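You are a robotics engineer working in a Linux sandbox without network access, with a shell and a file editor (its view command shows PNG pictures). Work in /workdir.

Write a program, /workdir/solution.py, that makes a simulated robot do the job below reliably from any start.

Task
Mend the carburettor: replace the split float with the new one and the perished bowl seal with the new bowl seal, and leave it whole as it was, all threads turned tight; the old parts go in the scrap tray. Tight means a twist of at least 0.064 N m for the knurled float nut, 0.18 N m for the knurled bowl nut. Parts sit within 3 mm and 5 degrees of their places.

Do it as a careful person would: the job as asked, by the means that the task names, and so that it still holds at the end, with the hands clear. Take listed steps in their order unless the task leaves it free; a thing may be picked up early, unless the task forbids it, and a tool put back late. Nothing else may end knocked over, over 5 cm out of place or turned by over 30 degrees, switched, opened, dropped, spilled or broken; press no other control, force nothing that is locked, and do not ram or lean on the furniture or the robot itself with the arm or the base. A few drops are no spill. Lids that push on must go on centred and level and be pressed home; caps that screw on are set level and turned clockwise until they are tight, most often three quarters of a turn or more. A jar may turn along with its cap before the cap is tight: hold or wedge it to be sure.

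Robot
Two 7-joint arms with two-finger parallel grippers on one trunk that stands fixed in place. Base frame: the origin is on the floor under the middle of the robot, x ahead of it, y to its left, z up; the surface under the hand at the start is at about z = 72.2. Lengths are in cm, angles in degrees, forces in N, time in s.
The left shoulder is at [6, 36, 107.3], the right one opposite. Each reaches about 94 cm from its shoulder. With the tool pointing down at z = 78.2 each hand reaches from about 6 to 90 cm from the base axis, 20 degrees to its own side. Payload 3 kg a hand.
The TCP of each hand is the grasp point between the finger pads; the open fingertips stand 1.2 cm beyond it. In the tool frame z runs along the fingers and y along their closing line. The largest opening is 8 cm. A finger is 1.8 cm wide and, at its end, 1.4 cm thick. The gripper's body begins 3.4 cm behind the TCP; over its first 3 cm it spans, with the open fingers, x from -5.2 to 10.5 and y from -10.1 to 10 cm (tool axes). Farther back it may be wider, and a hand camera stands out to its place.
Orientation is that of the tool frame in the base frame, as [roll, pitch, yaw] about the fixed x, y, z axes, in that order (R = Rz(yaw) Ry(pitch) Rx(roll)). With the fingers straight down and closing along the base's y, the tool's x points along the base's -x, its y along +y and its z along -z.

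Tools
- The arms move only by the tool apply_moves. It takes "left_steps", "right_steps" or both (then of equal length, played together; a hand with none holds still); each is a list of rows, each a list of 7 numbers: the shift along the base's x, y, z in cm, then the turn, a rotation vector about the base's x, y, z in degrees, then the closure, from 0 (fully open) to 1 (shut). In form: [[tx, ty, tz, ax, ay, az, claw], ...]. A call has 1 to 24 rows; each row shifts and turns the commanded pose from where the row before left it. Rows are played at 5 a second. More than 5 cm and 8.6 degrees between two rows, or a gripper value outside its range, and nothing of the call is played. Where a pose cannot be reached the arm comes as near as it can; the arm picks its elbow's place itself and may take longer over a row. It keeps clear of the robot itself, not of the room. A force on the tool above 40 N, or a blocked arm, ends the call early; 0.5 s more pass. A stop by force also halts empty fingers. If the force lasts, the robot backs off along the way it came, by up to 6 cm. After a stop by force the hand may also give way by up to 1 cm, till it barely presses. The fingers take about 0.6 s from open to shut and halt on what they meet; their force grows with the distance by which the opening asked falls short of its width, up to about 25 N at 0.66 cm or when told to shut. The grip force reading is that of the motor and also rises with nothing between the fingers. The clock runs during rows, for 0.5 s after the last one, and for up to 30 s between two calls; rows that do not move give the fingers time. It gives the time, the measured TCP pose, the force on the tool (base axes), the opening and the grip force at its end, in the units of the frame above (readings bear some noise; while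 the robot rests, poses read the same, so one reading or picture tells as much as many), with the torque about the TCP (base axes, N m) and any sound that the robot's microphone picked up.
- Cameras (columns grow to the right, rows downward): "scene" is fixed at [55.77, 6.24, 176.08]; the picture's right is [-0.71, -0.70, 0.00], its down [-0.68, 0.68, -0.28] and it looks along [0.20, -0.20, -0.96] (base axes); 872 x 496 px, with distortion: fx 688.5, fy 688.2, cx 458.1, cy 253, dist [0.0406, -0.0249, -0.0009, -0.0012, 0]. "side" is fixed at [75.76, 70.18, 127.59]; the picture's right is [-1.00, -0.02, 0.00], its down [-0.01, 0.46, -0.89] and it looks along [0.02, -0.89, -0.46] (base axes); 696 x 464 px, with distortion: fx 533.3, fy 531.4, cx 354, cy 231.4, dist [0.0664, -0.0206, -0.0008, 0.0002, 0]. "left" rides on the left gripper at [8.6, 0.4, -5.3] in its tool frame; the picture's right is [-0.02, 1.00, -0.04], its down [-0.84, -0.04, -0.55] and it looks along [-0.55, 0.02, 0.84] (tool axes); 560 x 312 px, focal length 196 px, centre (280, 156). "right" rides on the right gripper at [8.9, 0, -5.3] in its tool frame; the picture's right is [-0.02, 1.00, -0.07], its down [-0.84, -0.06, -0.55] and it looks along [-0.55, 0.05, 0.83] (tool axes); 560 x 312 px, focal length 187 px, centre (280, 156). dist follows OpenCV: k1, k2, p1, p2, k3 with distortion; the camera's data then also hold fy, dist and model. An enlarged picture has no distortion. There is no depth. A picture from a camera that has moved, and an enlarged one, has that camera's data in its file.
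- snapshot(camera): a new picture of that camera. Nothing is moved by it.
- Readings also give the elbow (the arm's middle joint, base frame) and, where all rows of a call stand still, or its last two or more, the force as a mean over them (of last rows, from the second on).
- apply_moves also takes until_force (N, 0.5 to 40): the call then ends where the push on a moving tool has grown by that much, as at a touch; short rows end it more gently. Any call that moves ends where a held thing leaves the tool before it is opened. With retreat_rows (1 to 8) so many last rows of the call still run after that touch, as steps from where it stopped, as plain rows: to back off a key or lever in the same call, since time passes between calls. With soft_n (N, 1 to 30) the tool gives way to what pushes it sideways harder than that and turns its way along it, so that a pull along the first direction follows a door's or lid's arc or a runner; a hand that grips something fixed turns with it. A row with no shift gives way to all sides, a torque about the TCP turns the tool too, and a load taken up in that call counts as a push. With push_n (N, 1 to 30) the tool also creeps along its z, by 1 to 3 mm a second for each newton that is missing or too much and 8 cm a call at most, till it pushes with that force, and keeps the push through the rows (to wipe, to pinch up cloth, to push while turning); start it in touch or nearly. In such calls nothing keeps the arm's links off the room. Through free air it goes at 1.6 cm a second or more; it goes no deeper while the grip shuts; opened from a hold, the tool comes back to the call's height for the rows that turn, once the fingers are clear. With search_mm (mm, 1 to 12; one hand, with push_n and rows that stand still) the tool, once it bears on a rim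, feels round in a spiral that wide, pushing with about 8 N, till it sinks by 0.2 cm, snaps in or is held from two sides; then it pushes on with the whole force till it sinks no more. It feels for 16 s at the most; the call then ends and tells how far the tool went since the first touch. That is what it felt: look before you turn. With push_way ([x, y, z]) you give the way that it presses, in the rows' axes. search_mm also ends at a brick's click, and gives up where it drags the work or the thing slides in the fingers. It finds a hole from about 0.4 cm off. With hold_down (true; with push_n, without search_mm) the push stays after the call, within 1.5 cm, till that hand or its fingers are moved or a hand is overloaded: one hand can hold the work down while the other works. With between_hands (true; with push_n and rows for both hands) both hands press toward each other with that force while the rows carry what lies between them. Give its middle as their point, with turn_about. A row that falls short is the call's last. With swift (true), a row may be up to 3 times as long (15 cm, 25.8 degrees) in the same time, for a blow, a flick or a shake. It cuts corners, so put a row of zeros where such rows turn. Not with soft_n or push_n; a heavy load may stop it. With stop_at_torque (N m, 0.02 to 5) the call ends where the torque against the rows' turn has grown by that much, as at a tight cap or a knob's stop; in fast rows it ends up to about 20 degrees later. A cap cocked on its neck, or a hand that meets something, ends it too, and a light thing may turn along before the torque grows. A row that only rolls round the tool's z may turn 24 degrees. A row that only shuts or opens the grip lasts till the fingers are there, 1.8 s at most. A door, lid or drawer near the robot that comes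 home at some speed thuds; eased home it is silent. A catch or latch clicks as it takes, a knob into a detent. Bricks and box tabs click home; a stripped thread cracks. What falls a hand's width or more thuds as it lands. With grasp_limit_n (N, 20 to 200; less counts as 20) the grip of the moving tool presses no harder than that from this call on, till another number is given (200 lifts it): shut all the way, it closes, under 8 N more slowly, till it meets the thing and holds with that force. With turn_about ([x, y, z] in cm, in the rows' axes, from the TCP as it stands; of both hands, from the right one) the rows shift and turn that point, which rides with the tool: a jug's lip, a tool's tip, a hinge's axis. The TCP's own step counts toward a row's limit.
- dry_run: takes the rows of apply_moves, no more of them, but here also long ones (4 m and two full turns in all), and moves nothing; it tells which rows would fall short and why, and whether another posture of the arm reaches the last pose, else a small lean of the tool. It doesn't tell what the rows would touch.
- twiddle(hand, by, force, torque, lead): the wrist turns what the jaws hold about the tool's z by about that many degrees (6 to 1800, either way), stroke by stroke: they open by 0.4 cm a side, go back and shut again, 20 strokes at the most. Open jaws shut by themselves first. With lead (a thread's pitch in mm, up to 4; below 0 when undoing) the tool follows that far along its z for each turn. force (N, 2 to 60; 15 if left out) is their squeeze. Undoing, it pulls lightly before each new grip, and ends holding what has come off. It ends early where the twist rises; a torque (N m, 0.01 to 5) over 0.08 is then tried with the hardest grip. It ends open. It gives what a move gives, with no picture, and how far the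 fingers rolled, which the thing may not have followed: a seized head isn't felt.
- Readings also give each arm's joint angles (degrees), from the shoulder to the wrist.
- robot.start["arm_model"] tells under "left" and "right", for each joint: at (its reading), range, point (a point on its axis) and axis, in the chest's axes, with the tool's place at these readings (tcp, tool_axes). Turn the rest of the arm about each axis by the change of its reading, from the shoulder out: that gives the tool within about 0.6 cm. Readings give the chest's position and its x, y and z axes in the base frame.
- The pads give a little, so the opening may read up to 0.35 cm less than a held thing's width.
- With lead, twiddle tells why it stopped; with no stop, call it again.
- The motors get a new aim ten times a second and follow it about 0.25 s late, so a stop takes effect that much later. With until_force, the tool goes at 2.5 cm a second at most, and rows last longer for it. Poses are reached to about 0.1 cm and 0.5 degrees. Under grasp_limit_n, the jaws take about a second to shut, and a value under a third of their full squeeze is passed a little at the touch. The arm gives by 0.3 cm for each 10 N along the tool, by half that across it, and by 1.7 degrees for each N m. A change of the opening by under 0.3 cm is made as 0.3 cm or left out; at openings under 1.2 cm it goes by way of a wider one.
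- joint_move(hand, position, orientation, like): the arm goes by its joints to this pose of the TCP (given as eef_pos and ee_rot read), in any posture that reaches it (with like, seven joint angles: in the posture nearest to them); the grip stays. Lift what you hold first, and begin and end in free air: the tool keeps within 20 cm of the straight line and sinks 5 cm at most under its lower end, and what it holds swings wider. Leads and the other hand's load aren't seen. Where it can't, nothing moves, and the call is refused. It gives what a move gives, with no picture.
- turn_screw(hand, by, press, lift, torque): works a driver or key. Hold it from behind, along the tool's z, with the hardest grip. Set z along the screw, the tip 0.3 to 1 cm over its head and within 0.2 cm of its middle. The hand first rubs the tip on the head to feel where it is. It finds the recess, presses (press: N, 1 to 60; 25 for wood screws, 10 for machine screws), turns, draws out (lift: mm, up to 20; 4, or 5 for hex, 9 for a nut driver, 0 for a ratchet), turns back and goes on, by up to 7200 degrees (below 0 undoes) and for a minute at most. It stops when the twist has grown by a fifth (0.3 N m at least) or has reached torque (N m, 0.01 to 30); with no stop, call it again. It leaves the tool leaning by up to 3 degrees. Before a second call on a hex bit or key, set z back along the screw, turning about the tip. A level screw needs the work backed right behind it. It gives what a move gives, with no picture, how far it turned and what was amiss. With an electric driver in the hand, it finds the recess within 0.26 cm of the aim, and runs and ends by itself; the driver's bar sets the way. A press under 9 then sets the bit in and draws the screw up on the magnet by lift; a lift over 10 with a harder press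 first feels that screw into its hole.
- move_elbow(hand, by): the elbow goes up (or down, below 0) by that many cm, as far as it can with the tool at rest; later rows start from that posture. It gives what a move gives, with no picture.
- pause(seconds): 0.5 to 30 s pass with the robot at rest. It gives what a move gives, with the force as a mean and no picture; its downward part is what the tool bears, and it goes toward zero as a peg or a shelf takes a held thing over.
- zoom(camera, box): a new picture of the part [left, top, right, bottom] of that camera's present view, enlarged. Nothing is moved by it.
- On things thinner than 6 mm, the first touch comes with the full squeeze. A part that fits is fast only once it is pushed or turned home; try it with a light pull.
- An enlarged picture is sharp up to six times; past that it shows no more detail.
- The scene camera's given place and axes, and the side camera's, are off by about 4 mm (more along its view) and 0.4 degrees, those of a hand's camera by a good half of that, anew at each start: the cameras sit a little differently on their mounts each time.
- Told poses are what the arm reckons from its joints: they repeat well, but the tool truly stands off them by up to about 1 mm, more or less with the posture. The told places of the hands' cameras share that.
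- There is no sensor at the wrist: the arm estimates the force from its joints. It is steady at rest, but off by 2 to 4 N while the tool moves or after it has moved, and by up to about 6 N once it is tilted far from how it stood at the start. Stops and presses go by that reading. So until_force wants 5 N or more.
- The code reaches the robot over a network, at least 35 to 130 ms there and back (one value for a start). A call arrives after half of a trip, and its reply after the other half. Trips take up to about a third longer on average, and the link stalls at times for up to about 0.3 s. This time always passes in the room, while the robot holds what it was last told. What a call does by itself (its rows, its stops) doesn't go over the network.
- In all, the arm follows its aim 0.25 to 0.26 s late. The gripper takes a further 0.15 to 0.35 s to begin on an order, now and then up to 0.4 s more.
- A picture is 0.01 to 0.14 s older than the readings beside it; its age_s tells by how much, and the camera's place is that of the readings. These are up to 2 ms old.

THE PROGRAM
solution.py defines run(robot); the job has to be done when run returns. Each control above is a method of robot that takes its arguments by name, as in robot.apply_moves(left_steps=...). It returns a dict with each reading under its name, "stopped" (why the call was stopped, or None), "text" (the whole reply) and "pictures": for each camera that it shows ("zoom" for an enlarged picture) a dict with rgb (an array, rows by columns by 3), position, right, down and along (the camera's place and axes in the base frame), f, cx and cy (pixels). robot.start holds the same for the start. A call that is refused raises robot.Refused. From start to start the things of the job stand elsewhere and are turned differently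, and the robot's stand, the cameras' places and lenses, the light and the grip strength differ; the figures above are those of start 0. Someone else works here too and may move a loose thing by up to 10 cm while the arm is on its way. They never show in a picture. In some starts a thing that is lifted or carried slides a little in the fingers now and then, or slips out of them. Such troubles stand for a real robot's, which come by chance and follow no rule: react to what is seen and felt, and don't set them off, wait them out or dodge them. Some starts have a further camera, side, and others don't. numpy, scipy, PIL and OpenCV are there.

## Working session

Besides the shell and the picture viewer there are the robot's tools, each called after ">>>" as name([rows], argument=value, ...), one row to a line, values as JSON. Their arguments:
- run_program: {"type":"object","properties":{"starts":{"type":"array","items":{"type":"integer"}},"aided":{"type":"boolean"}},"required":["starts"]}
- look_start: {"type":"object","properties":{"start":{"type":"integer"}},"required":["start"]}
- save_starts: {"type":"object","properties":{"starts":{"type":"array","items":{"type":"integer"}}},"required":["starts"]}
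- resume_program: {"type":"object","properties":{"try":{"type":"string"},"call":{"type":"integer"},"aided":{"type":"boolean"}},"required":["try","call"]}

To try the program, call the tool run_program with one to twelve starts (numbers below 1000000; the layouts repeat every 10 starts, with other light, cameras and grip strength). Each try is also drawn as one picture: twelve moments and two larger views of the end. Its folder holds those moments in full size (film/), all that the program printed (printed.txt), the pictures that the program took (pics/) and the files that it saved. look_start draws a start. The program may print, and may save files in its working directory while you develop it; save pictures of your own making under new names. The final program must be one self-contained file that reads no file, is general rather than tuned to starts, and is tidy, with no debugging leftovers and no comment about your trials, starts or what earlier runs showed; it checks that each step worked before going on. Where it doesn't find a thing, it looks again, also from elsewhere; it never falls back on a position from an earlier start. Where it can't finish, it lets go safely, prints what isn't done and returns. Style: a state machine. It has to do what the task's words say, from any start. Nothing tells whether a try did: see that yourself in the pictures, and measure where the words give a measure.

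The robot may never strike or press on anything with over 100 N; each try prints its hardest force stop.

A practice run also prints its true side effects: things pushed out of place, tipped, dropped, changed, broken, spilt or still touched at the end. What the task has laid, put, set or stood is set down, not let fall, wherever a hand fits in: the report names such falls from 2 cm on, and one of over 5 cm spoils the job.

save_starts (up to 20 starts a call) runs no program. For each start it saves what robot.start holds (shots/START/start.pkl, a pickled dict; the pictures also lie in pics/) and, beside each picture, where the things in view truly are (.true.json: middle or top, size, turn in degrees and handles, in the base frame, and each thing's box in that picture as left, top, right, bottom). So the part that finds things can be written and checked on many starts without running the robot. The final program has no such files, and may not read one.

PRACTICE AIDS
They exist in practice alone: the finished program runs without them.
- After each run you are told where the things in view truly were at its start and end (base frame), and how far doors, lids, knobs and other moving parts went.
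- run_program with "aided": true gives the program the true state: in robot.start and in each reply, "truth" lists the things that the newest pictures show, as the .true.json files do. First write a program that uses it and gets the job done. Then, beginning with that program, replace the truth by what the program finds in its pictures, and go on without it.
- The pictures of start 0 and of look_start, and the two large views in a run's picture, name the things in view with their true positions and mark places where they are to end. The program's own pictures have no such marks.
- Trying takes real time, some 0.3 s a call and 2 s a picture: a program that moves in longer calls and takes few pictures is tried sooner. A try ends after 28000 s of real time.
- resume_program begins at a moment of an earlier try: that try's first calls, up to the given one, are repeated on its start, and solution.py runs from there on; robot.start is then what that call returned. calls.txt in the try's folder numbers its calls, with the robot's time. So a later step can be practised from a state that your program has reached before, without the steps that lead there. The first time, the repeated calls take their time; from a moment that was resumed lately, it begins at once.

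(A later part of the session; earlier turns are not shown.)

```bash
cd /workdir && cat src/e_handling.py
```

```text
# ---------------------------------------------------------------- finding, taking and carrying parts

class Handling(Bench):
    SURE = 0.62
    LIKELY = 0.45

    # ---- moving about

    def rise(self, hand, extra=0.0):
        if hand.pos[2] < self.cruise + extra - 0.5:
            hand.move(point(hand.pos, self.cruise + extra), step=2.5)

    def park(self, hand):
        if not hand.parked:
            self.rise(hand, 6)
            hand.swing(-10 * hand.sign, 35)
            hand.parked = True

    def park_all(self):
        for hand in self.hands:
            self.park(hand)

    def route(self, hand, xy, angles):
        """Level poses to a place. The hand turns in easy reach, away from the carburettor; upright, if by much."""
        here, there = np.r_[hand.pos[:2], self.cruise, hand.angles], np.r_[xy[:2], self.cruise, angles]
        spots = np.linspace(point(here, self.table + 4), point(there, self.table + 4), 13)
        ease = np.minimum(distance(spots, self.axis), 19) + 10 * np.minimum(hand.spare_reach(spots), 0)
        spot = point(spots[ease.argmax()], self.cruise)
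        before, after = (np.r_[spot, end[3] + hand.yaw_for(spot, 0) - hand.yaw_for(end, 0), end[4:]]
                         for end in (here, there))
        upright = [np.r_[pose[:4], 0, 0] for pose in (before, after) if abs(after[3] - before[3]) > 25]
        corners = [here, before, *upright, after, there]
        return np.vstack([np.linspace(start, end, 25) for start, end in zip(corners, corners[1:])])

    def lowest_heights(self, poses):
        """Heights along a route that keep the held part as low as the things on its way allow."""
        things = self.obstacles(self.held)
        shape = np.vstack([hand_shape(self.holder.width), self.bulk])
        heights = []
        for pose in poses:
            points = (point(pose, 0) + attitude(*pose[3:]).apply(shape))[:, None]
            over = distance(points, things) < things[:, 2] + 1.5 + 0.2 * things[:, 3]
            heights.append(np.max(np.maximum(over * things[:, 3], 1.5) + 0.9 - points[..., 2]))
        return self.table + np.max(heights - 2.5 * distance(poses[:, None], poses), 1)

    def travel(self, hand, xy, angles, opening=None):
        """Brings a hand over a place, the other out of the way. With a part it keeps low, so that a fall is short."""
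        self.park(self.hands[hand is self.hands[0]])
        if hand.parked or hand.elbow_swing > 55:
            self.rise(hand, 6)
            hand.swing(hand.yaw_for(xy, 0), 63)
        if hand is not self.holder:
            self.rise(hand)
            hand.opening = hand.opening if opening is None else opening
        for _ in range(3):
            poses = self.route(hand, xy, angles)
            if hand is self.holder:
                poses[:, 2] = self.lowest_heights(poses)
                if poses[0, 2] > hand.pos[2] + 0.5:
                    hand.move(poses[0, :3])
            if hand.follow(poses, 4.0):
                raise Trouble(f"the {hand.side} hand was stopped: {hand.stopped}")
            if np.linalg.norm(hand.pos - poses[-1, :3]) < 0.5 and np.abs(hand.angles - angles).max() < 2:
                return
            hand.aim = hand.pos.copy()
        raise Trouble(f"the {hand.side} hand does not reach {np.round(xy, 1)}")

    # ---- looking

    def look(self, camera):
        return View(self.robot.snapshot(camera=camera)["pictures"][camera])

    def look_closer(self, camera, spot, half, wide=None):
        box = (wide or self.look(camera)).box_around(spot, half)
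        return View(self.robot.zoom(camera=camera, box=box)["pictures"]["zoom"])

    def unclaimed(self, plan, part):
        """The cells of a plan that show neither the carburettor nor another part that this one could be taken for."""
        if part.floor > TRAY_RIM:
            return np.abs(distance(plan.xy, self.axis) - part.radius - 1) < 1
        free = np.ones(plan.seen.shape, bool)
        for z, radius in ((0, 4.5), (3, 4.5), (5, 4.5), (7, 2.5), (9, 2.5), (10.5, 2), (12, 1)):
            middle, edge = plan.shadow(point(self.axis, self.table) + self.size * np.array([(0, 0, z), (radius, 0, z)]))
            free &= distance(plan.xy, middle) > distance(edge, middle)
        for other in self.lying_about(part):
            if part.is_ring or not other.is_ring:
                free &= distance(plan.xy, other.at) > 1.5
        return free

    def sightings(self, view, part, around, half, step, count=1):
        """The likeliest places of a part in a view, the best first: score, middle, whether upside down, heading."""
        floor = self.table + part.floor
        plan, scores = match_flat(view, part, around, floor, half, step)
        found = [(score, xy, bool(part.under_rims) and shows_underside(plan, part, xy), None)
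                 for score, xy in plan.peaks(scores * self.unclaimed(plan, part) * within_reach(plan.xy, 92), count)]
        if found[0][0] < self.SURE and not part.is_thin:
            plan, scores, headings = match_on_side(view, part, around, floor, half, step)
            found += [(score, xy, False, plan.at(headings, xy))
                      for score, xy in plan.peaks(scores * self.unclaimed(plan, part) * within_reach(plan.xy, 92), count)]
        return sorted(found, key=lambda item: -item[0])

    def spot_part(self, hand, part):
        """Looks for a part from over its last known place, notes how it lies if it is seen, and gives the score."""
        wide = self.look(hand.side)
        error = turned(hand.sight_error, hand.yaw)

        def examine(xy):
            close = self.look_closer(hand.side, point(xy, self.table + part.lying_top), part.radius + 4, wide)
            best = self.sightings(close, part, xy, 2.5, 0.07)[0]
            if part.is_ring and 0.3 < best[0] < 0.75:
                return *match_sloping(close, part, point(best[1], self.table + 1.5), 1.2)[:2], False, None
            return best

        found = [examine(part.at + error)]
        if found[0][0] < self.SURE and part.floor < TRAY_RIM:
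            found += [examine(xy) for _, xy, _, _ in self.sightings(wide, part, part.at, 14, 0.12, 2)[:3]]
        score, xy, upside_down, heading = max(found, key=lambda item: item[0])
        if score >= self.LIKELY:
            part.at, part.upside_down, part.heading = xy - error, upside_down, heading
            part.place = self.place_at(part)
            if part.floor < TRAY_RIM:
                part.floor = TRAY_FLOOR * (part.place == "tray") + PLATE_TOP * self.plate.holds(part.at)
        return score

    def place_at(self, part):
        return "tray" if self.tray.holds(part.at, 0.75 * part.radius) else "table"

    def look_for(self, part, xy, floor=0.0):
        """Takes a hand's camera over a place to look for a part there, and gives the score."""
        hand = self.nearest_hand(xy)
        part.place, part.at, part.floor, part.heading = "lost", xy, floor, None
        yaw = hand.yaw_for(xy, 0)
        beyond = max(1 - hand.spare_reach(point(xy, self.cruise)), 0)
        if 4 < distance(xy, self.axis) < 18 or beyond:
            toward = yaw + 180 if beyond else bearing(self.axis - xy)
            yaw = hand.yaw_for(xy, np.clip(hand.twist_for(xy, toward, 45), -90, 180))
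        self.travel(hand, xy - beyond * direction(hand.yaw_for(xy, 0)), (yaw, 0, 0), FULL_OPENING)
        return self.spot_part(hand, part)

    def places_to_look(self, part, last):
        """Where a part was last, where the scene camera sees its like, and all round the carburettor."""
        if last is not None:
            yield last
        self.park_all()
        wide = self.look("scene")
        found = []
        for side in (-28, 0, 28):
            middle = self.axis + direction(self.front + 90) * side
            view = self.look_closer("scene", point(middle, self.table), 23, wide)
            found += self.sightings(view, part, middle, 28, 0.12, 3)
        places = []
        for _, xy, _, _ in sorted(found, key=lambda item: -item[0]):
            if all(distance(xy, other) > 4 for other in places):
                places.append(xy)
        yield from places[:3]
        yield from (self.axis + 9 * direction(self.front + angle) for angle in (0, 70, -70, 140, -140))

    def search_table(self, part):
        """Looks for a lost part all over the table; true if it is found."""
        doubtful = []
        for xy in self.places_to_look(part, part.at):
            score = self.look_for(part, xy)
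            if score >= self.SURE:
                return True
            if score >= self.LIKELY:
                doubtful.append((score, *part.at))
        if doubtful:
            self.look_for(part, np.array(max(doubtful)[1:]))
        return part.place != "lost"

    # ---- taking and leaving

    def hold(self, hand, part, width=None):
        """Shuts the fingers on a part and checks by their opening that it is that part."""
        if abs((hand.grip() if hand.opening else hand.width) - (width or part.grip_width)) > 0.25:
            part.place, part.at = "lost", hand.pos[:2]
            raise Trouble(f"the fingers shut to {hand.width} cm instead of on the {part.name}")
        self.held, self.holder, part.place, part.floor = part, hand, "hand", 0.0
        hand.least_width = hand.width - 0.3
        underside = point(-part.grip_offset(hand.yaw), -self.hang(part)) + np.vstack([circle(part.radius), 0 * UP])
        self.bulk = hand.rot.inv().apply(underside)

    def release(self, place, at=None, opening=None):
        hand, part = self.holder, self.held
        self.held = self.holder = None
        part.place, part.at, hand.least_width = place, at, 0.0
        hand.grip(opening or hand.width + 0.9)

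    def approach(self, hand, part, angles, opening):
        """Hovers over a part and has a last look at it; false if it is seen to lie otherwise than was thought."""
        at, was_upright, heading = part.at, part.is_upright, part.heading or 0
        self.travel(hand, at + part.grip_offset(angles[0]), angles, opening)
        self.spot_part(hand, part)
        turn = ((part.heading or 0) - heading + 90) % 180 - 90
        return distance(part.at, at) < 1 and part.is_upright == was_upright and abs(turn) <= 20

    def pick(self, hand, part, angles, crosswise=False):
        """Grips a part that lies about; false if it has turned out to lie otherwise.

        A first squeeze crosswise to the final grip sets it exactly on the tool's axis.
        """
        yaw, tilt, _ = angles
        opening = min(part.grip_width + 2, FULL_OPENING)
        if not self.approach(hand, part, (yaw - 90 * hand.sign * crosswise, tilt, 0), opening):
            return False
        xy = part.at + part.grip_offset(yaw)
        z = self.table + part.floor + self.hang(part) + 0.006 * abs(tilt)
        hand.move(point(xy, self.table + max(part.lying_top, TRAY_RIM) + TIP + 1.2), step=2, within=0.15)
        if hand.lower(xy, z, 0.8 * part.is_thin) and hand.pos[2] > z + 0.65:
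            raise Trouble(f"the fingers met something on their way to the {part.name}")
        if crosswise:
            z = hand.pos[2] if part.is_thin else z
            hand.grip()
            across = direction(hand.yaw + 90)
            xy = xy + across * ((hand.pos[:2] - xy) @ across)
            hand.grip(opening)
            hand.move(point(xy, z + 0.3), angles, within=0.06)
            hand.lower(xy, z, 0.6 * part.is_thin)
        by_faces = part.heading is not None and abs((part.heading - yaw) % 180 - 90) < 45
        self.hold(hand, part, by_faces * (part.height - 0.05))
        return True

    def set_down(self, xy, angles, floor=0.0):
        """Lowers the held part till it rests with its middle at xy, and gives where that is."""
        hand, part = self.holder, self.held
        bulk = attitude(*angles).apply(self.bulk)
        tcp = point(xy - bulk[:, :2].mean(0), self.table + floor + self.hang(part))
        self.travel(hand, tcp, angles)
        if hand.pos[2] > tcp[2] + 4:
            hand.move(tcp + 3.5 * UP, step=2)
        if not hand.lower(tcp, tcp[2], 1.2) or hand.pos[2] > tcp[2] + 2.5:
            raise Trouble(f"the {part.name} found nothing to rest on")
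        return xy + (hand.pos - tcp)[:2]

    def resting_place(self, *hands):
        """A spot for the held part and the angles to leave it with. One that is not upright gets room to be tipped."""
        hand, part = self.holder, self.held
        for spot in self.free_spots(part, hand, *hands):
            if part.is_upright:
                gap, angles = self.stance(hand, part, spot, hand.twist, [self.level_tilt()])
                if gap > 1:
                    return spot, angles
            elif all(self.tipping_yaw(hand, part, spot, hand.yaw_for(spot, twist)) is not None for twist in (75, 105)):
                return spot, (hand.yaw_for(spot, 90 * (hand.width > part.grip_width - 0.3)), 0, 0)
        raise Trouble(f"there is no room on the table for the {part.name}")

    def level_tilt(self):
        """The hand's tilt with which the held part is level."""
        return min(range(-44, 24, 2), key=lambda tilt: np.ptp(attitude(0, tilt).apply(self.bulk)[:, 2]))

    def put_aside(self, *hands):
        """Sets the held part down where its holder and these hands reach it, and sees where the camera puts it."""
        hand, part = self.holder, self.held
        spot, angles = self.resting_place(*hands)
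        spot = self.set_down(spot, angles)
        squashed = part.is_ring and hand.width > 1
        self.release("table", spot, squashed * (2 * part.radius + 1.2))
        self.rise(hand)
        seen = self.spot_part(hand, part) >= self.SURE and distance(part.at, spot) < 0.8
        if seen and hand is self.worker and angles[1] == 0 and part.is_upright and part is not self.bowl:
            hand.sight_error += 0.5 * turned(part.at - spot, -hand.yaw)

    def tip_over(self, part):
        """Turns a fallen part over by a quarter, always the same way round, or first takes it where there is room."""
        hand = self.nearest_hand(part.at)
        yaw = self.tipping_yaw(hand, part, part.at, part.heading)
        if yaw is None or part.floor:
            self.shift(part)
        elif self.approach(hand, part, (yaw, 0, 0), part.grip_width + 1.6):
            before, after = ((yaw, tilt, 0) for tilt in self.TIPPING)
            middle = point(part.at, self.table + part.lying_top / 2)
            depth = UP * max(1.8 - part.lying_top / 2, 0.3)
            tcp = middle - attitude(*before).apply(depth)
            hand.move(tcp + (part.lying_top + 1) * UP, before, within=0.15)
            hand.lower(tcp, tcp[2])
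            self.hold(hand, part)
            hand.move(tcp + 1.5 * UP)
            hand.move(middle + 1.5 * UP - attitude(*after).apply(depth), after)
            hand.lower(hand.pos, self.table + 1)
            self.release("table", middle[:2])
            self.travel(hand, part.at, (yaw, 0, 0))
            self.spot_part(hand, part)

    def shift(self, part, *hands):
        """Takes a part from an awkward place to a better one."""
        hand = max(self.hands, key=lambda each: min(self.stance(each, part, part.at)[0], 0.6)
                   - 0.001 * distance(part.at, each.shoulder))
        gap, angles = self.stance(hand, part, part.at)
        if gap < -2:
            raise Trouble(f"the {part.name} lies out of reach")
        if self.pick(hand, part, angles):
            self.put_aside(*hands)

    def fetch(self, hand, part, twist=0, exactly=False):
        """Gets a part that lies about into that hand, upright."""
        for _ in range(16):
            if self.held is part and self.holder is hand:
                return
            if self.held is part:
                self.put_aside(hand)
            elif part.place == "lost":
                break
            elif not part.is_upright:
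                self.tip_over(part)
            else:
                gap, angles = self.stance(hand, part, part.at, twist, [0], exactly)
                if gap > 0.8 and not part.floor:
                    self.pick(hand, part, angles, exactly)
                else:
                    self.shift(part, hand)
        raise Trouble(f"the {part.name} could not be picked up")
```

```bash
cd /workdir && cat src/f_repair.py
```

```text
# ---------------------------------------------------------------- the steps of the job

class Repair(Handling):

    def __init__(self, robot):
        super().__init__(robot)
        self.lookouts = cycle([None, *self.hands])

    # ---- getting to know the bench

    def survey(self):
        """Finds the carburettor, the tray, the new parts and the free table: by the scene camera, else by a hand's."""
        self.park_all()
        hand = next(self.lookouts)
        if hand:
            hand.move(np.array([55, -10 * hand.sign, 104.0]), (0, 0, 0), FULL_OPENING)
        camera = hand.side if hand else "scene"
        wide = self.look(camera)
        plan, scores = match_carburettor(wide, self.bowl, self.bowl_nut, (70, 0), 45, 0.2, SIZES)
        found = []
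        for _, xy in plan.peaks(scores, 3):
            close = self.look_closer(camera, point(xy, self.table + 5), 11, wide)
            near, likeness = match_carburettor(close, self.bowl, self.bowl_nut, xy, 2, 0.15, SIZES)
            score, xy = near.best(likeness)
            plate, front = max(match_plate(close, xy, self.table, size) for size in SIZES)
            found.append((score + plate, xy, front))
        score, self.axis, self.front = max(found, key=lambda item: item[0])
        self.tray = match_tray(wide, self.axis, self.table, 60)
        if score < 0.9 or self.tray is None:
            raise Trouble("the carburettor or the scrap tray is not in sight")
        self.worker = self.nearest_hand(self.axis)
        for part in (self.new_float, self.new_seal):
            plan, scores = match_flat(wide, part, self.axis, self.table, 45, 0.15, SIZES[1:-1])
            score, xy = plan.best(scores * self.unclaimed(plan, part) * within_reach(plan.xy, 88))
            part.place, part.at = ("table", xy) if score > self.SURE else ("lost", None)
        self.map_room(wide)

    def map_room(self, view):
        """Notes for each spot round the carburettor how far it is from any edge or thing that will stay."""
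        plan = Plan(view, point(self.axis, self.table), 50, 0.5)
        bare = (plan.edge < max(0.06, 4 * np.median(plan.edge[plan.seen]))) & plan.seen
        for part in self.lying_about(None):
            bare |= distance(plan.xy, part.at) < part.radius + 2.5
        bare |= distance(plan.xy, self.axis) < 11
        gap = cv2.distanceTransform(bare.astype(np.uint8), cv2.DIST_L2, 5) * plan.step
        regions = cv2.connectedComponents((gap > 2).astype(np.uint8))[1]
        self.room = plan, gap * (regions == plan.at(regions, self.axis))

    def measure(self):
        """Finds the axis from two opposite sides, then the heights of the nut and of the table by touch."""
        hand, nut = self.worker, self.bowl_nut
        found = []
        for view in self.opposite_views(11, 6.5):
            plan, scores = match_carburettor(view, self.bowl, nut, self.axis, 4.5, 0.1, np.geomspace(0.8, 1.4, 17))
            found.append(plan.best(scores))
        if min(score for score, _ in found) < 0.25:
            raise Trouble("the hand camera does not see the bowl nut")
        error = np.mean([xy for _, xy in found], 0) - self.axis
        for xy in (self.axis, self.tray.middle, *(part.at for part in self.lying_about(None))):
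            xy += error
        hand.move(point(self.axis, self.table + self.height + TIP), opening=0)
        top = self.touch_height(self.axis, self.table + 9)
        spots = self.free_spots(nut, hand)
        if not spots:
            raise Trouble("there is no free table in sight")
        self.travel(hand, spots[0], self.stance(hand, nut, spots[0], tilts=[0])[1])
        hand.move(point(spots[0], top - nut.top * min(SIZES) + TIP + 1), step=2)
        table = self.touch_height(spots[0], self.table - 3)
        if not 0.85 < (top - table) / nut.top < 1.25:
            raise Trouble("what was touched is not as high as the carburettor")
        self.table, self.height, self.size = table, top - table, (top - table) / nut.top
        for part in self.parts:
            part.resize(self.size)

    def opposite_views(self, height, half):
        """Close views of the carburettor from two sides, whose errors cancel."""
        hand = self.worker
        for twist in (180, 0):
            self.travel(hand, self.axis, (hand.yaw_for(self.axis, twist), 0, 0), opening=0)
            yield self.look_closer(hand.side, point(self.axis, self.table + height), half)

    def touch_height(self, xy, lowest):
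        hand, last = self.worker, np.inf
        while hand.feel(point(xy, lowest + TIP)):
            if last - hand.pos[2] < 0.1:
                return hand.pos[2] - TIP
            last = hand.pos[2]
        raise Trouble("nothing was there to touch")

    def find_new_parts(self):
        for part in (self.new_float, self.new_seal):
            if part.place == "lost" and not self.search_table(part):
                raise Trouble(f"the {part.name} was not found")

    def locate(self, part):
        """Finds a part if it is lost. It may have fallen onto the stud, beside it, or anywhere on the table."""
        if part.place != "lost":
            return
        last = part.at
        if last is not None and distance(last, self.axis) < 10 and self.search_carburettor(part, 0.56):
            return
        part.at = last
        if not self.search_table(part) and not self.search_carburettor(part, self.LIKELY):
            part.at = None
            raise Trouble(f"the {part.name} was not found")

    def search_carburettor(self, part, least_score):
        """Looks and feels for a lost part on top of the carburettor; true if it is there."""
        hand = self.worker
        if part.is_ring:
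            found = self.ring_on_stud(part)[0] > least_score
        elif part.radius < 1.5 and self.look_for(part, self.axis, part.seat) > least_score:
            return True
        else:
            self.straddle(part, hand.yaw_for(self.axis, 0))
            found = abs(hand.grip() - part.grip_width) < 0.25
            hand.grip(max(hand.width, part.grip_width) + 1.2)
        part.place = "stud" if found else "lost"
        return found

    # ---- working on the stud

    def seat_height(self, part):
        """The height of the TCP that holds a fitted part."""
        return self.table + part.seat + self.hang(part)

    def straddle(self, part, yaw):
        """Lowers the open fingers round a part's seat."""
        hand, z = self.worker, self.seat_height(part)
        self.travel(hand, self.axis, (yaw, 0, 0), 1.2 * part.grip_width + 1.3)
        hand.move(point(self.axis, self.table + self.height + TIP + 1.2), within=0.1)
        if hand.lower(self.axis, z, 0.6 * part.is_thin) and hand.pos[2] > z + 0.35:
            raise Trouble(f"the fingers met something on their way to the {part.name}")

    def is_home(self, part):
        """Feels with the fingertips, close by the stud, whether a part's top is at its height."""
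        hand, top = self.worker, self.table + part.top
        above = point(self.axis, max(self.stud_top, top) + TIP + 0.7)
        if distance(hand.pos, self.axis) > 0.5:
            self.travel(hand, self.axis, (hand.yaw_for(self.axis, 0), 0, 0))
        hand.move(above + UP, step=2)
        hand.grip(max(part.radius, 1.1 * self.size))
        hand.move(above, within=0.08)
        hand.lower(self.axis, top + TIP, 0.9)
        error = hand.pos[2] - TIP - top
        self.rise(hand)
        part.place = "carburettor" if abs(error) < 0.25 else "stud"
        return part.place == "carburettor"

    def is_on_thread(self):
        """Pulls lightly at the held nut."""
        return self.worker.feel(self.worker.pos + 0.7 * UP, force=6.5, step=0.1)

    def unscrew(self, nut):
        """Undoes a nut stroke by stroke. The grips on it also tell exactly where the axis is."""
        hand = self.worker
        start = hand.stroke_yaws(self.axis)[0]
        lead = nut.pitch * hand.STROKE / 360
        opening = nut.grip_width + 1.2
        self.straddle(nut, start + 180)
        if nut is self.bowl_nut and nut.place == "carburettor":
            for yaw in (start + 180, start + 90):
                hand.swivel(point(self.axis, self.seat_height(nut)), yaw)
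                self.grip_nut(nut, 1.0)
                hand.grip(opening)
        for stroke in range(24):
            hand.swivel(point(self.axis, self.seat_height(nut) + min(stroke, 7) * lead), start)
            self.grip_nut(nut, 0.5 * (nut.place == "carburettor"))
            hand.roll(-hand.STROKE, lead)
            if not self.is_on_thread():
                return
            self.grip_nut(nut, 0.5)
            hand.grip(opening)
        raise Trouble(f"the {nut.name} does not come off")

    def grip_nut(self, nut, trust=0.0):
        """Shuts the fingers on a fast nut. That draws the hand onto the axis along their closing line."""
        hand = self.worker
        if abs((hand.grip() if hand.opening else hand.width) - nut.grip_width) > 0.6:
            nut.place, nut.at = "lost", self.axis
            raise Trouble(f"the fingers shut to {hand.width} cm instead of on the {nut.name}")
        across = direction(hand.yaw + 90)
        self.axis = self.axis + trust * across * ((hand.pos[:2] - self.axis) @ across)

    def draw_off(self):
        """Lifts the held part clear of the stud."""
        hand = self.holder
        clear = point(hand.pos, self.stud_top + 0.7 - hand.rot.apply(self.bulk)[:, 2].min())
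        if hand.pos[2] < clear[2] - 0.2 and hand.feel(clear, force=30, step=0.45):
            raise Trouble(f"the {self.held.name} is stuck")

    def remove(self, part):
        if part.pitch:
            self.unscrew(part)
        else:
            self.straddle(part, self.worker.yaw_for(self.axis, 0))
        part.upside_down, part.heading = False, None
        self.hold(self.worker, part)
        self.draw_off()

    def take_off(self, part):
        """Takes a part off the carburettor; one that is to go back on is set aside."""
        self.locate(part)
        if part.place in ("carburettor", "stud"):
            self.remove(part)
            if part is not self.old_float:
                self.put_aside()

    def lower_onto_stud(self, part, twist, z):
        """Fetches a part and lowers it on the axis till it rests; gives how far over z the TCP then is."""
        hand = self.worker
        if part.place == "stud":
            self.remove(part)
            self.put_aside()
        self.fetch(hand, part, twist, exactly=True)
        angles = (hand.yaw_for(self.axis, twist), 0, 0)
        self.travel(hand, self.axis, angles)
        if part is self.bowl:
            hand.lower(self.axis, hand.pos[2] - part.height + 0.5)
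        hand.move(point(self.axis, hand.pos[2]), angles, within=0.06)
        hand.lower(self.axis, z, 0.9)
        for _ in range(2):
            if hand.pos[2] > z + 0.35:
                hand.feel_round()
                hand.lower(hand.pos, z, 0.9)
        return hand.pos[2] - z

    def slip_on(self, part):
        """Lowers a part over the stud onto its seat."""
        self.locate(part)
        if part.place == "stud" and self.is_home(part):
            return
        if self.lower_onto_stud(part, 0, self.seat_height(part)) > 1:
            raise Trouble(f"the {part.name} does not go over the stud")
        if part is self.bowl:
            self.worker.feel(self.worker.pos - 1.5 * UP, force=12, step=0.12)
        self.release("stud")
        if not self.is_home(part):
            raise Trouble(f"the {part.name} is not on its seat")

    def start_nut(self, nut):
        """Sets a nut on its thread and turns it, lightly pressed, till it holds."""
        hand = self.worker
        self.locate(nut)
        twist = np.mean(hand.TWISTS) + hand.sign * hand.STROKE / 2
        if self.lower_onto_stud(nut, twist, self.seat_height(nut) + THREAD_TURNS * nut.pitch) > 0.5:
            raise Trouble(f"the {nut.name} does not sit on its thread")
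        hand.roll(hand.STROKE, push_n=5)
        if not self.is_on_thread():
            raise Trouble(f"the {nut.name} did not take its thread")
        self.release("stud")

    def screw_down(self, nut, least_torque):
        """Runs a started nut down and tightens it till the wrist feels more than the least torque."""
        hand, z = self.worker, self.seat_height(nut)
        start = hand.stroke_yaws(self.axis)[1]
        lead = nut.pitch * hand.STROKE / 360
        for stroke in range(1, 7):
            hand.swivel(point(self.axis, z + THREAD_TURNS * nut.pitch - stroke * lead), start)
            self.grip_nut(nut)
            hand.roll(hand.STROKE, -lead)
            hand.grip(nut.grip_width + 1.2)
        for by, spare in ((900, 0.03), (900, 0.02), (360, 0.01), (360, 0.003)):
            hand.swivel(point(self.axis, z + nut.pitch), start - 60)
            if hand.tighten(by, nut.pitch, least_torque + spare):
                hand.swivel(point(self.axis, z), hand.yaw)
                hand.tighten(60, nut.pitch, least_torque + 0.05)
                if self.is_home(nut):
                    return
                break
        raise Trouble(f"the {nut.name} did not come tight on its seat")

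    # ---- the seals

    def beside_stud(self, tilt):
        """Angles that bring the fingers down to the seal, the palm beside the stud, the tips clear of the pipes."""
        hand = self.worker
        yaw = self.front - 50 * hand.sign
        return hand.yaw_for(self.axis, hand.twist_for(self.axis, yaw, 100)), tilt, 0

    def grip_across(self, seal, middle, angles):
        """Grips a seal that lies round the stud from outside, and gives where its middle is in the tool frame."""
        hand = self.worker
        tcp = middle - attitude(*angles).apply([-0.15, 0, -0.15])
        self.travel(hand, tcp, angles, 2 * seal.radius + 0.7)
        hand.move(tcp + 7 * UP, within=0.15)
        if hand.lower(tcp, tcp[2]) and hand.pos[2] > tcp[2] + 0.8:
            raise Trouble(f"the fingers met something on their way to the {seal.name}")
        self.hold(hand, seal, 2 * seal.radius - 0.1)
        self.bulk = hand.rot.inv().apply(middle - hand.pos + circle(seal.radius))
        return self.bulk.mean(0) * (1, 0, 1)

    def pull_seal(self):
        """Lifts the perished seal off, gripped across, and sets it aside.

        Clear of the stud it squashes and would sink out of the pads, so it is stood on edge on the spigot for that.
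        """
        hand, seal = self.worker, self.old_seal
        self.locate(seal)
        if seal.place == "stud":
            self.level_seal(seal)
        elif seal.place != "carburettor":
            return
        middle = point(self.axis, self.table + seal.seat + seal.height / 2)
        in_hand = self.grip_across(seal, middle, self.beside_stud(-40))
        yaw = hand.yaw_for(self.axis, 70)

        def pose(aside, tilt):
            spot = point(self.axis - aside * direction(yaw), self.table + SPIGOT_TOP * self.size + seal.radius + 0.6)
            return spot - attitude(yaw, tilt).apply(in_hand), (yaw, tilt, 0)

        if hand.feel(point(hand.pos, pose(0, -40)[0][2]), force=30, step=0.3):
            raise Trouble("the perished seal is stuck")
        hand.least_width = 0.55 * seal.radius
        hand.move(*pose(0.25, 37.5))
        for aside in (1.15, 1.6, 2.1):
            hand.move(*pose(aside, 44.5))
            if hand.grip() < 1.3 * seal.radius:
                break
        self.put_aside(self.nearest_hand(self.tray.middle))

    def lay_seal(self):
        """Takes the new seal by its wall and lays it on the spigot, the hand leaning away from the stud."""
        hand, seal = self.worker, self.new_seal
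        self.locate(seal)
        if seal.place == "stud":
            return
        self.fetch(hand, seal, 90 * hand.sign)
        angles = (hand.yaw_for(self.axis, 90 * hand.sign), 0, -13)
        offset = -attitude(*angles).apply([0, -np.mean(seal.rims) + 0.06, TIP - seal.height / 2])
        tcp = point(self.axis, self.table + SPIGOT_TOP * self.size + 0.6) + offset
        self.travel(hand, tcp, angles)
        hand.lower(tcp, tcp[2] + 1.0)
        hand.move(point(tcp, hand.pos[2]), angles, within=0.06)
        hand.lower(tcp, tcp[2])
        if hand.pos[2] > tcp[2] + 0.9:
            raise Trouble("the new seal does not go over the stud")
        self.release("stud", opening=0.95)
        hand.move(point(tcp, hand.pos[2] + 5), step=0.6)

    def ring_on_stud(self, seal):
        """Looks straight down on the stud: how surely a seal is round it, its middle, its heading and its slope."""
        hand, angles = self.worker, self.beside_stud(-35)
        self.travel(hand, self.axis - attitude(*angles).apply(CAMERA)[:2], angles, FULL_OPENING)
        error = turned(hand.sight_error, hand.yaw)
        seat = point(self.axis + error, self.table + seal.top + 0.3)
        score, xy, heading, slope = match_sloping(self.look_closer(hand.side, seat, 5), seal, seat, 0.8, 1 / 40)
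        return score, xy - error, heading, slope

    def level_seal(self, seal):
        """Grips a seal that hangs askew across its level diameter, and brings it down on the spigot again."""
        hand = self.worker
        _, xy, heading, slope = self.ring_on_stud(seal)
        angles = home = self.beside_stud(-44)
        if slope:
            angles = (hand.yaw_for(xy, np.clip((hand.twist_for(xy, heading, 0) - 45) % 180 + 45, 80, 186)), -44, 0)
        seat = point(self.axis, self.table + seal.top + 0.25)
        tcp = seat - attitude(*home).apply(self.grip_across(seal, point(xy, seat[2]), angles))
        hand.feel(point(hand.pos, tcp[2] + 3), force=15, step=0.4)
        hand.move(tcp + 3 * UP, home, within=0.08)
        hand.feel(tcp, force=14)
        self.release("stud", opening=2 * seal.radius + 0.7)

    def press_seal(self, seal):
        """Presses a seal home with a fingertip on either side of the spigot, once it is seen to lie level on it."""
        hand, angles = self.worker, self.beside_stud(-35)
        tcp = point(self.axis, self.table + seal.top) - attitude(*angles).apply([-0.7, 0, TIP - 0.05])
        score, _, _, slope = self.ring_on_stud(seal)
        if score > self.LIKELY and not slope:
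            self.travel(hand, tcp, angles, 2 * seal.rims[1] + 0.25)
            hand.move(tcp + 7 * UP, within=0.15)
            hand.lower(tcp, tcp[2] + 1.3)
            hand.move(point(tcp, hand.pos[2]), within=0.06)
            hand.feel(tcp - 1.6 * UP, force=29, step=0.13)
            if abs(hand.pos[2] - tcp[2]) < 0.3:
                seal.place = "carburettor"
                self.rise(hand)
                return
        self.level_seal(seal)
        raise Trouble(f"the {seal.name} lay askew")

    # ---- the scrap

    def scrap(self, part):
        """Sets an old part down in its half of the scrap tray, and sees that it is in there."""
        self.locate(part)
        if part.place == "tray":
            return
        hand = self.nearest_hand(self.tray.middle)
        spot, angles = self.tray_spot(hand, part)
        self.fetch(hand, part, 170)
        spot = self.set_down(spot, angles, TRAY_FLOOR)
        self.release("tray", spot)
        self.rise(hand)
        tray = match_tray(self.look(hand.side), spot, self.table, 25)
        if tray is None or distance(tray.middle, self.tray.middle) > 2:
            self.park(hand)
            self.tray = match_tray(self.look("scene"), self.axis, self.table, 60) or tray or self.tray
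            self.travel(hand, spot, angles)
        part.place, part.floor = self.place_at(part), TRAY_FLOOR
        self.spot_part(hand, part)
        if part.place != "tray":
            raise Trouble(f"the {part.name} does not lie in the tray")

    def tray_spot(self, hand, part):
        middle, (length, width) = self.tray.middle, self.tray.sides
        twist = (hand.twist_for(middle, self.tray.along + 90, 0) - 80) % 180 + 80
        yaw = hand.yaw_for(middle, twist)
        spot = middle + turned((max(width / 2 - part.radius - 2.5, 0), length * (-0.2 if part.is_ring else 0.19)), yaw)
        yaw = hand.yaw_for(middle, np.clip(twist, 140, 185))
        for tilt in self.TILTS:
            if hand.spare_reach(point(spot + part.grip_offset(yaw), self.table + 2), (yaw, tilt, 0)) > 0:
                return spot, (yaw, tilt, 0)
        raise Trouble("the scrap tray is out of reach")

    # ---- after a trouble

    def recover(self):
        """Frees the hands. A part that is still held is set aside; one that has slipped out or sticks counts as lost."""
        if self.held:
            try:
                self.holder.grip()
                if distance(self.holder.pos, self.axis) < 4:
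                    self.draw_off()
            except Trouble:
                self.release("lost", self.holder.pos[:2])
        if self.held:
            self.put_aside()
        for hand in self.hands:
            if hand.pos[2] < self.cruise - 0.5:
                if not hand.opening and hand.width > 0.2:
                    hand.grip(hand.width + 0.9)
                hand.feel(hand.pos + 3 * UP, force=20, step=0.4)
                self.rise(hand)

    def let_go(self):
        """Leaves the bench as safely as it can."""
        for step in (self.recover, lambda: self.held and self.release("lost"), self.park_all):
            try:
                step()
            except (Trouble, self.robot.Refused) as trouble:
                print(f"While letting go: {trouble}")
```

```bash
cd /workdir && cat src/g_main.py src/z_dev.py; cat build.py; cat lg.sh st.sh
```

```text
# ---------------------------------------------------------------- the state machine

TRIES = 7


def states(job):
    """The states in their order: the name, the step, and how many states to go back after a trouble."""
    return [("find the things", job.survey, 0),
            ("measure the carburettor", job.measure, 1),
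            ("find the new parts", job.find_new_parts, 0),
            ("take off the bowl nut", lambda: job.take_off(job.bowl_nut), 0),
            ("take off the fibre washer", lambda: job.take_off(job.washer), 0),
            ("take off the bowl", lambda: job.take_off(job.bowl), 0),
            ("take off the float nut", lambda: job.take_off(job.float_nut), 0),
            ("take off the split float", lambda: job.take_off(job.old_float), 0),
            ("scrap the split float", lambda: job.scrap(job.old_float), 1),
            ("take off the perished seal", job.pull_seal, 0),
            ("scrap the perished seal", lambda: job.scrap(job.old_seal), 1),
            ("lay on the new seal", job.lay_seal, 0),
            ("press the new seal home", lambda: job.press_seal(job.new_seal), 1),
            ("fit the new float", lambda: job.slip_on(job.new_float), 0),
            ("start the float nut", lambda: job.start_nut(job.float_nut), 0),
            ("tighten the float nut", lambda: job.screw_down(job.float_nut, 0.064), 1),
            ("fit the bowl", lambda: job.slip_on(job.bowl), 0),
            ("fit the fibre washer", lambda: job.slip_on(job.washer), 0),
            ("start the bowl nut", lambda: job.start_nut(job.bowl_nut), 0),
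            ("tighten the bowl nut", lambda: job.screw_down(job.bowl_nut, 0.18), 1),
            ("take the hands away", job.park_all, 0)]


def run(robot):
    job = Repair(robot)
    machine = states(job)
    state, recovering, troubles = 0, False, Counter()
    while state < len(machine):
        name, step, back = machine[state]
        try:
            if recovering:
                job.recover()
                state, recovering = state - back, False
            else:
                step()
                state += 1
        except (Trouble, robot.Refused) as trouble:
            print(f"Trouble in '{name}': {trouble}")
            recovering = True
            troubles[name] += 1
            if troubles[name] >= TRIES:
                job.let_go()
                print("Not done:", ", ".join(name for name, _, _ in machine[state:]))
                return
    print("The carburettor is mended, and the old parts are in the scrap tray.")


# ================= development wrapper
import pickle, base64, time, traceback, json, inspect
_LOG = open('log.txt', 'w'); _SAMPLES = []
def log(*a):
    print(*a, file=_LOG); _LOG.flush()
def _r(v, n=2): return np.round(np.asarray(v, float), n).tolist()
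class Proxy:
    def __init__(s, robot, n=0):
        s._r = robot; s.start = robot.start; s.Refused = robot.Refused; s.n = n; s.T = {}; s.job = None
    def __getattr__(s, name):
        def call(**kw):
            rep = inject(s, name, kw) if 'inject' in globals() else None
            rep = rep or getattr(s._r, name)(**kw); s.n += 1
            who = [f.function for f in inspect.stack(0)[1:7] if f.function not in ('play', 'follow', 'call', '<lambda>', '<genexpr>', 'run', 'step', 'w')][:3]
            t = rep.get('truth'); ch = ''
            if t:
                for o in (t['things'] if isinstance(t, dict) else t):
                    v = (o.get('centre', o.get('top')), o.get('tilt'), o.get('yaw'))
                    if s.T.get(o['name']) != v: ch += f" [{o['name']} {v[0]} t{v[1]} y{v[2]}]"
                    s.T[o['name']] = v
            h = kw.get('hand') or ('left' if 'left_steps' in kw else 'right' if 'right_steps' in kw else None)
            opt = {k: (round(v, 3) if isinstance(v, float) else v) for k, v in kw.items() if not k.endswith('steps') and k != 'hand'}
            if h:
                skip = ('time_s', 'left_', 'right_', 'chest', 'right joints', 'left joints', 'stops so far')
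                ex = ' | '.join(l for l in rep['text'].split('\n') if not l.startswith(skip)).replace('the force on the tool changed by as much as was asked', 'TOUCH')
                rows = np.array(kw.get(h+'_steps', [[0]*7]))
                e = (Rotation.from_euler('xyz', rep[h+'_ee_rot'], degrees=True)*FINGERS_DOWN.inv()).as_euler('ZYX', degrees=True)*[1,-1,1]
                log(s.n, rep['time_s'], '<'.join(who), h[0].upper(), f"n{len(rows)} d{_r(rows[:,:3].sum(0))} o{8-8*rows[-1,6]:.1f}", opt or '', 'p', rep[h+'_eef_pos'], 'a', _r(e,1), 'F', rep[h+'_ft_force'], 'w', rep[h+'_width'], 'g', rep[h+'_gripper_force'], 'q', [round(x) for x in rep[h+'_joint angles']], ex[:160], ch)
            else:
                log(s.n, name, '<'.join(who), opt, ch)
                for cam, p in rep.get('pictures', {}).items():
                    q = dict(p); q['rgb'] = cv2.imencode('.png', np.ascontiguousarray(p['rgb'][..., ::-1]))[1]
                    j = s.job
                    pickle.dump(dict(n=s.n, cam=kw.get('camera'), kind=name, who=who, pic=q, truth=dict(s.T), table=j.table, size=j.size, axis=j.axis, state=_STATE[0], part=_STATE[1]), _PICS); _PICS.flush()
            return rep
        return call
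_STATE = ['', '']; _PICS = open('views.pkl', 'wb')
def _dump(job):
    d = {k: v for k, v in job.__dict__.items() if k not in ('robot', 'hands', 'parts', 'worker', 'held', 'holder', 'room', 'lookouts', 'tray') and not isinstance(v, Part)}
    d['_parts'] = [dict(p.__dict__) for p in job.parts]
    d['_hands'] = [{k: v for k, v in h.__dict__.items() if k != 'robot'} for h in job.hands]
    d['_ix'] = [None if x is None else L.index(x) for x, L in ((job.worker, job.hands), (job.holder, job.hands), (job.held, job.parts))]
    d['_tray'] = None if job.tray is None else dict(job.tray.__dict__)
    d['_room'] = None if job.room is None else (job.room[0].xy[0, 0], job.room[0].step, job.room[1].astype(np.float16))
    return d
def _load(job, d):
    for p, v in zip(job.parts, d.pop('_parts')): p.__dict__.update(v)
    for p, v in zip(job.hands, d.pop('_hands')): p.__dict__.update(v)
    a, b, c = d.pop('_ix')
    job.worker = None if a is None else job.hands[a]; job.holder = None if b is None else job.hands[b]; job.held = None if c is None else job.parts[c]
    t = d.pop('_tray'); job.tray = t and Rectangle(**t)
    room = d.pop('_room')
    if room:
        pl = Plan.__new__(Plan); pl.step = room[1]; t = np.arange(len(room[2]))*room[1]
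        pl.xy = np.stack(np.meshgrid(room[0][0]+t, room[0][1]+t), -1); job.room = pl, room[2].astype(float)
    job.__dict__.update(d)
_states, _run, _spot, _best = states, run, Handling.spot_part, Plan.best
def spot_part(self, hand, part, *a, **k):
    _STATE[1] = part.name
    r = _spot(self, hand, part, *a, **k); log('   SPOT', part.name, round(r, 2), part.place, None if part.at is None else _r(part.at), 'floor', round(part.floor, 1), 'U' * int(part.upside_down), part.heading, 'err', _r(hand.sight_error)); _STATE[1] = ''
    return r
Handling.spot_part = spot_part
def best(self, scores):
    r = _best(self, scores)
    if 0 < r[0] < 2 and inspect.stack(0)[1].function != 'match_sloping': log('      best', round(r[0], 2), _r(r[1]), inspect.stack(0)[1].function)
    return r
Plan.best = best
def states(job):
    job.robot.job = job
    S = _states(job); snaps = {}
    skip = [None]
    if RESUME:
        import zlib
        skip[0], d = pickle.loads(zlib.decompress(base64.b64decode(RESUME[1]))); _load(job, d)
    def wrap(name, f):
        def step():
            if skip[0] and skip[0] != name: return
            if skip[0] and 'before' in globals(): before(job)
            skip[0] = None
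            if STOP and name == STOP: raise SystemExit
            _STATE[0] = name; log('=====', name, 'call', job.robot.n, 'axis', None if job.axis is None else _r(job.axis), 'table', round(job.table, 2), 'size', round(job.size, 3), 'front', job.front, 'real', round(time.time()-_T0))
            snaps[job.robot.n] = (name, pickle.loads(pickle.dumps(_dump(job)))); pickle.dump(snaps, open('snaps.pkl', 'wb'))
            try: return f()
            except Trouble as e:
                log('!!!!! TROUBLE', name, e); print(job.robot.n, end=' '); raise
        return step
    return [(s[0], wrap(s[0], s[1]), *s[2:]) for s in S]
_T0 = time.time()
def run(robot):
    p = Proxy(robot, RESUME[0] if RESUME else 0)
    if RESUME: p.start = robot.pause(seconds=0.5); p.n += 1
    try: _run(p)
    except SystemExit: pass
    except Trouble: pass
    except Exception: log(traceback.format_exc()); print(traceback.format_exc()[-600:])
    print('real', round(time.time()-_T0))
def rel(job, name='perished bowl seal'):
    if name not in job.robot.T: return
    h = job.worker; c, t, y = job.robot.T[name]
    log('      REL', _r(h.rot.inv().apply(np.array(c) - h.pos)), 'tilt', t, 'w', h.width, 'dz', round(c[2]-h.pos[2], 2))
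_home, _onto = Repair.is_home, Repair.lower_onto_stud
def _h(self, part):
    rise = self.rise
    def r(h):
        if distance(h.pos, self.axis) < 0.5: log('   HOME', part.name, round(h.pos[2] - TIP - self.table - part.top, 2))
        rise(h)
    self.rise = r
    try: return _home(self, part)
    finally: del self.rise
def _o(self, part, *a):
    r = _onto(self, part, *a); log('   ONTO', part.name, round(r, 2)); return r
Repair.is_home, Repair.lower_onto_stud = _h, _o
_mh = match_sloping
def match_sloping(*a):
    r = _mh(*a); log('   RING', round(r[0], 2), _r(r[1]), r[2:]); return r
import sys, pickle, base64, zlib, glob, argparse
ap = argparse.ArgumentParser(); ap.add_argument('--final', action='store_true'); ap.add_argument('--resume', nargs=2); ap.add_argument('--stop'); ap.add_argument('--extra')
a = ap.parse_args()
s = ''.join(open(f).read() for f in sorted(glob.glob('src/[a-y]_*.py')))
if not a.final:
    R = None
    if a.resume:
        snaps = pickle.load(open(glob.glob(f'runs/{a.resume[0]}*/snaps.pkl')[0], 'rb'))
        n = int(a.resume[1]) if a.resume[1].isdigit() else [k for k, v in snaps.items() if v[0] == a.resume[1]][0]
        print('resume at call', n, snaps[n][0])
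        R = (n, base64.b64encode(zlib.compress(pickle.dumps(snaps[n]))))
    s += f'\nRESUME = {R!r}\nSTOP = {a.stop!r}\n' + open('src/z_dev.py').read()
    if a.extra: s += open(a.extra).read()
open('solution.py', 'w').write(s); compile(s, 'solution.py', 'exec')
#!/bin/bash
# usage: lg.sh run [from [to [width]]]
awk -v a=${2:-0} -v b=${3:-99999} '$1+0>0{n=$1+0} n>=a && n<=b' runs/$1/log.txt | grep -v "^      best" | grep -vE "^[0-9]+ (snapshot|zoom) .*} $" | sed -e 's/; the commanded pose[^[]*//' -e 's/stopped in row \([0-9]*\) ([a-z]* hand): /r\1 /' -e "s/{'until_force': \([0-9.]*\)}/uf\1/" -e 's/, /,/g' -e 's/perished bowl seal/OS/g' -e 's/new bowl seal/NS/g' -e 's/knurled //g' -e 's/^\([0-9]*\) [0-9.]* /\1 /' -e 's/ g [0-9.]* / /' -e "s/ ${Q:-q} \[[^]]*\]//" -e 's/\.0\([],]\)/\1/g' -e 's/ err \[.*//' | cut -c1-${4:-230}
#!/bin/bash
# usage: st.sh run "state" [width]
awk -v s="===== $2" 'index($0,"=====")==1{on=(index($0,s)==1)} on' runs/$1/log.txt | grep -v "^      best" | sed -e 's/; the commanded pose[^[]*//' -e 's/stopped in row \([0-9]*\) ([a-z]* hand): /r\1 /' -e "s/'until_force'/uf/" -e 's/, /,/g' | cut -c1-${3:-260}
```

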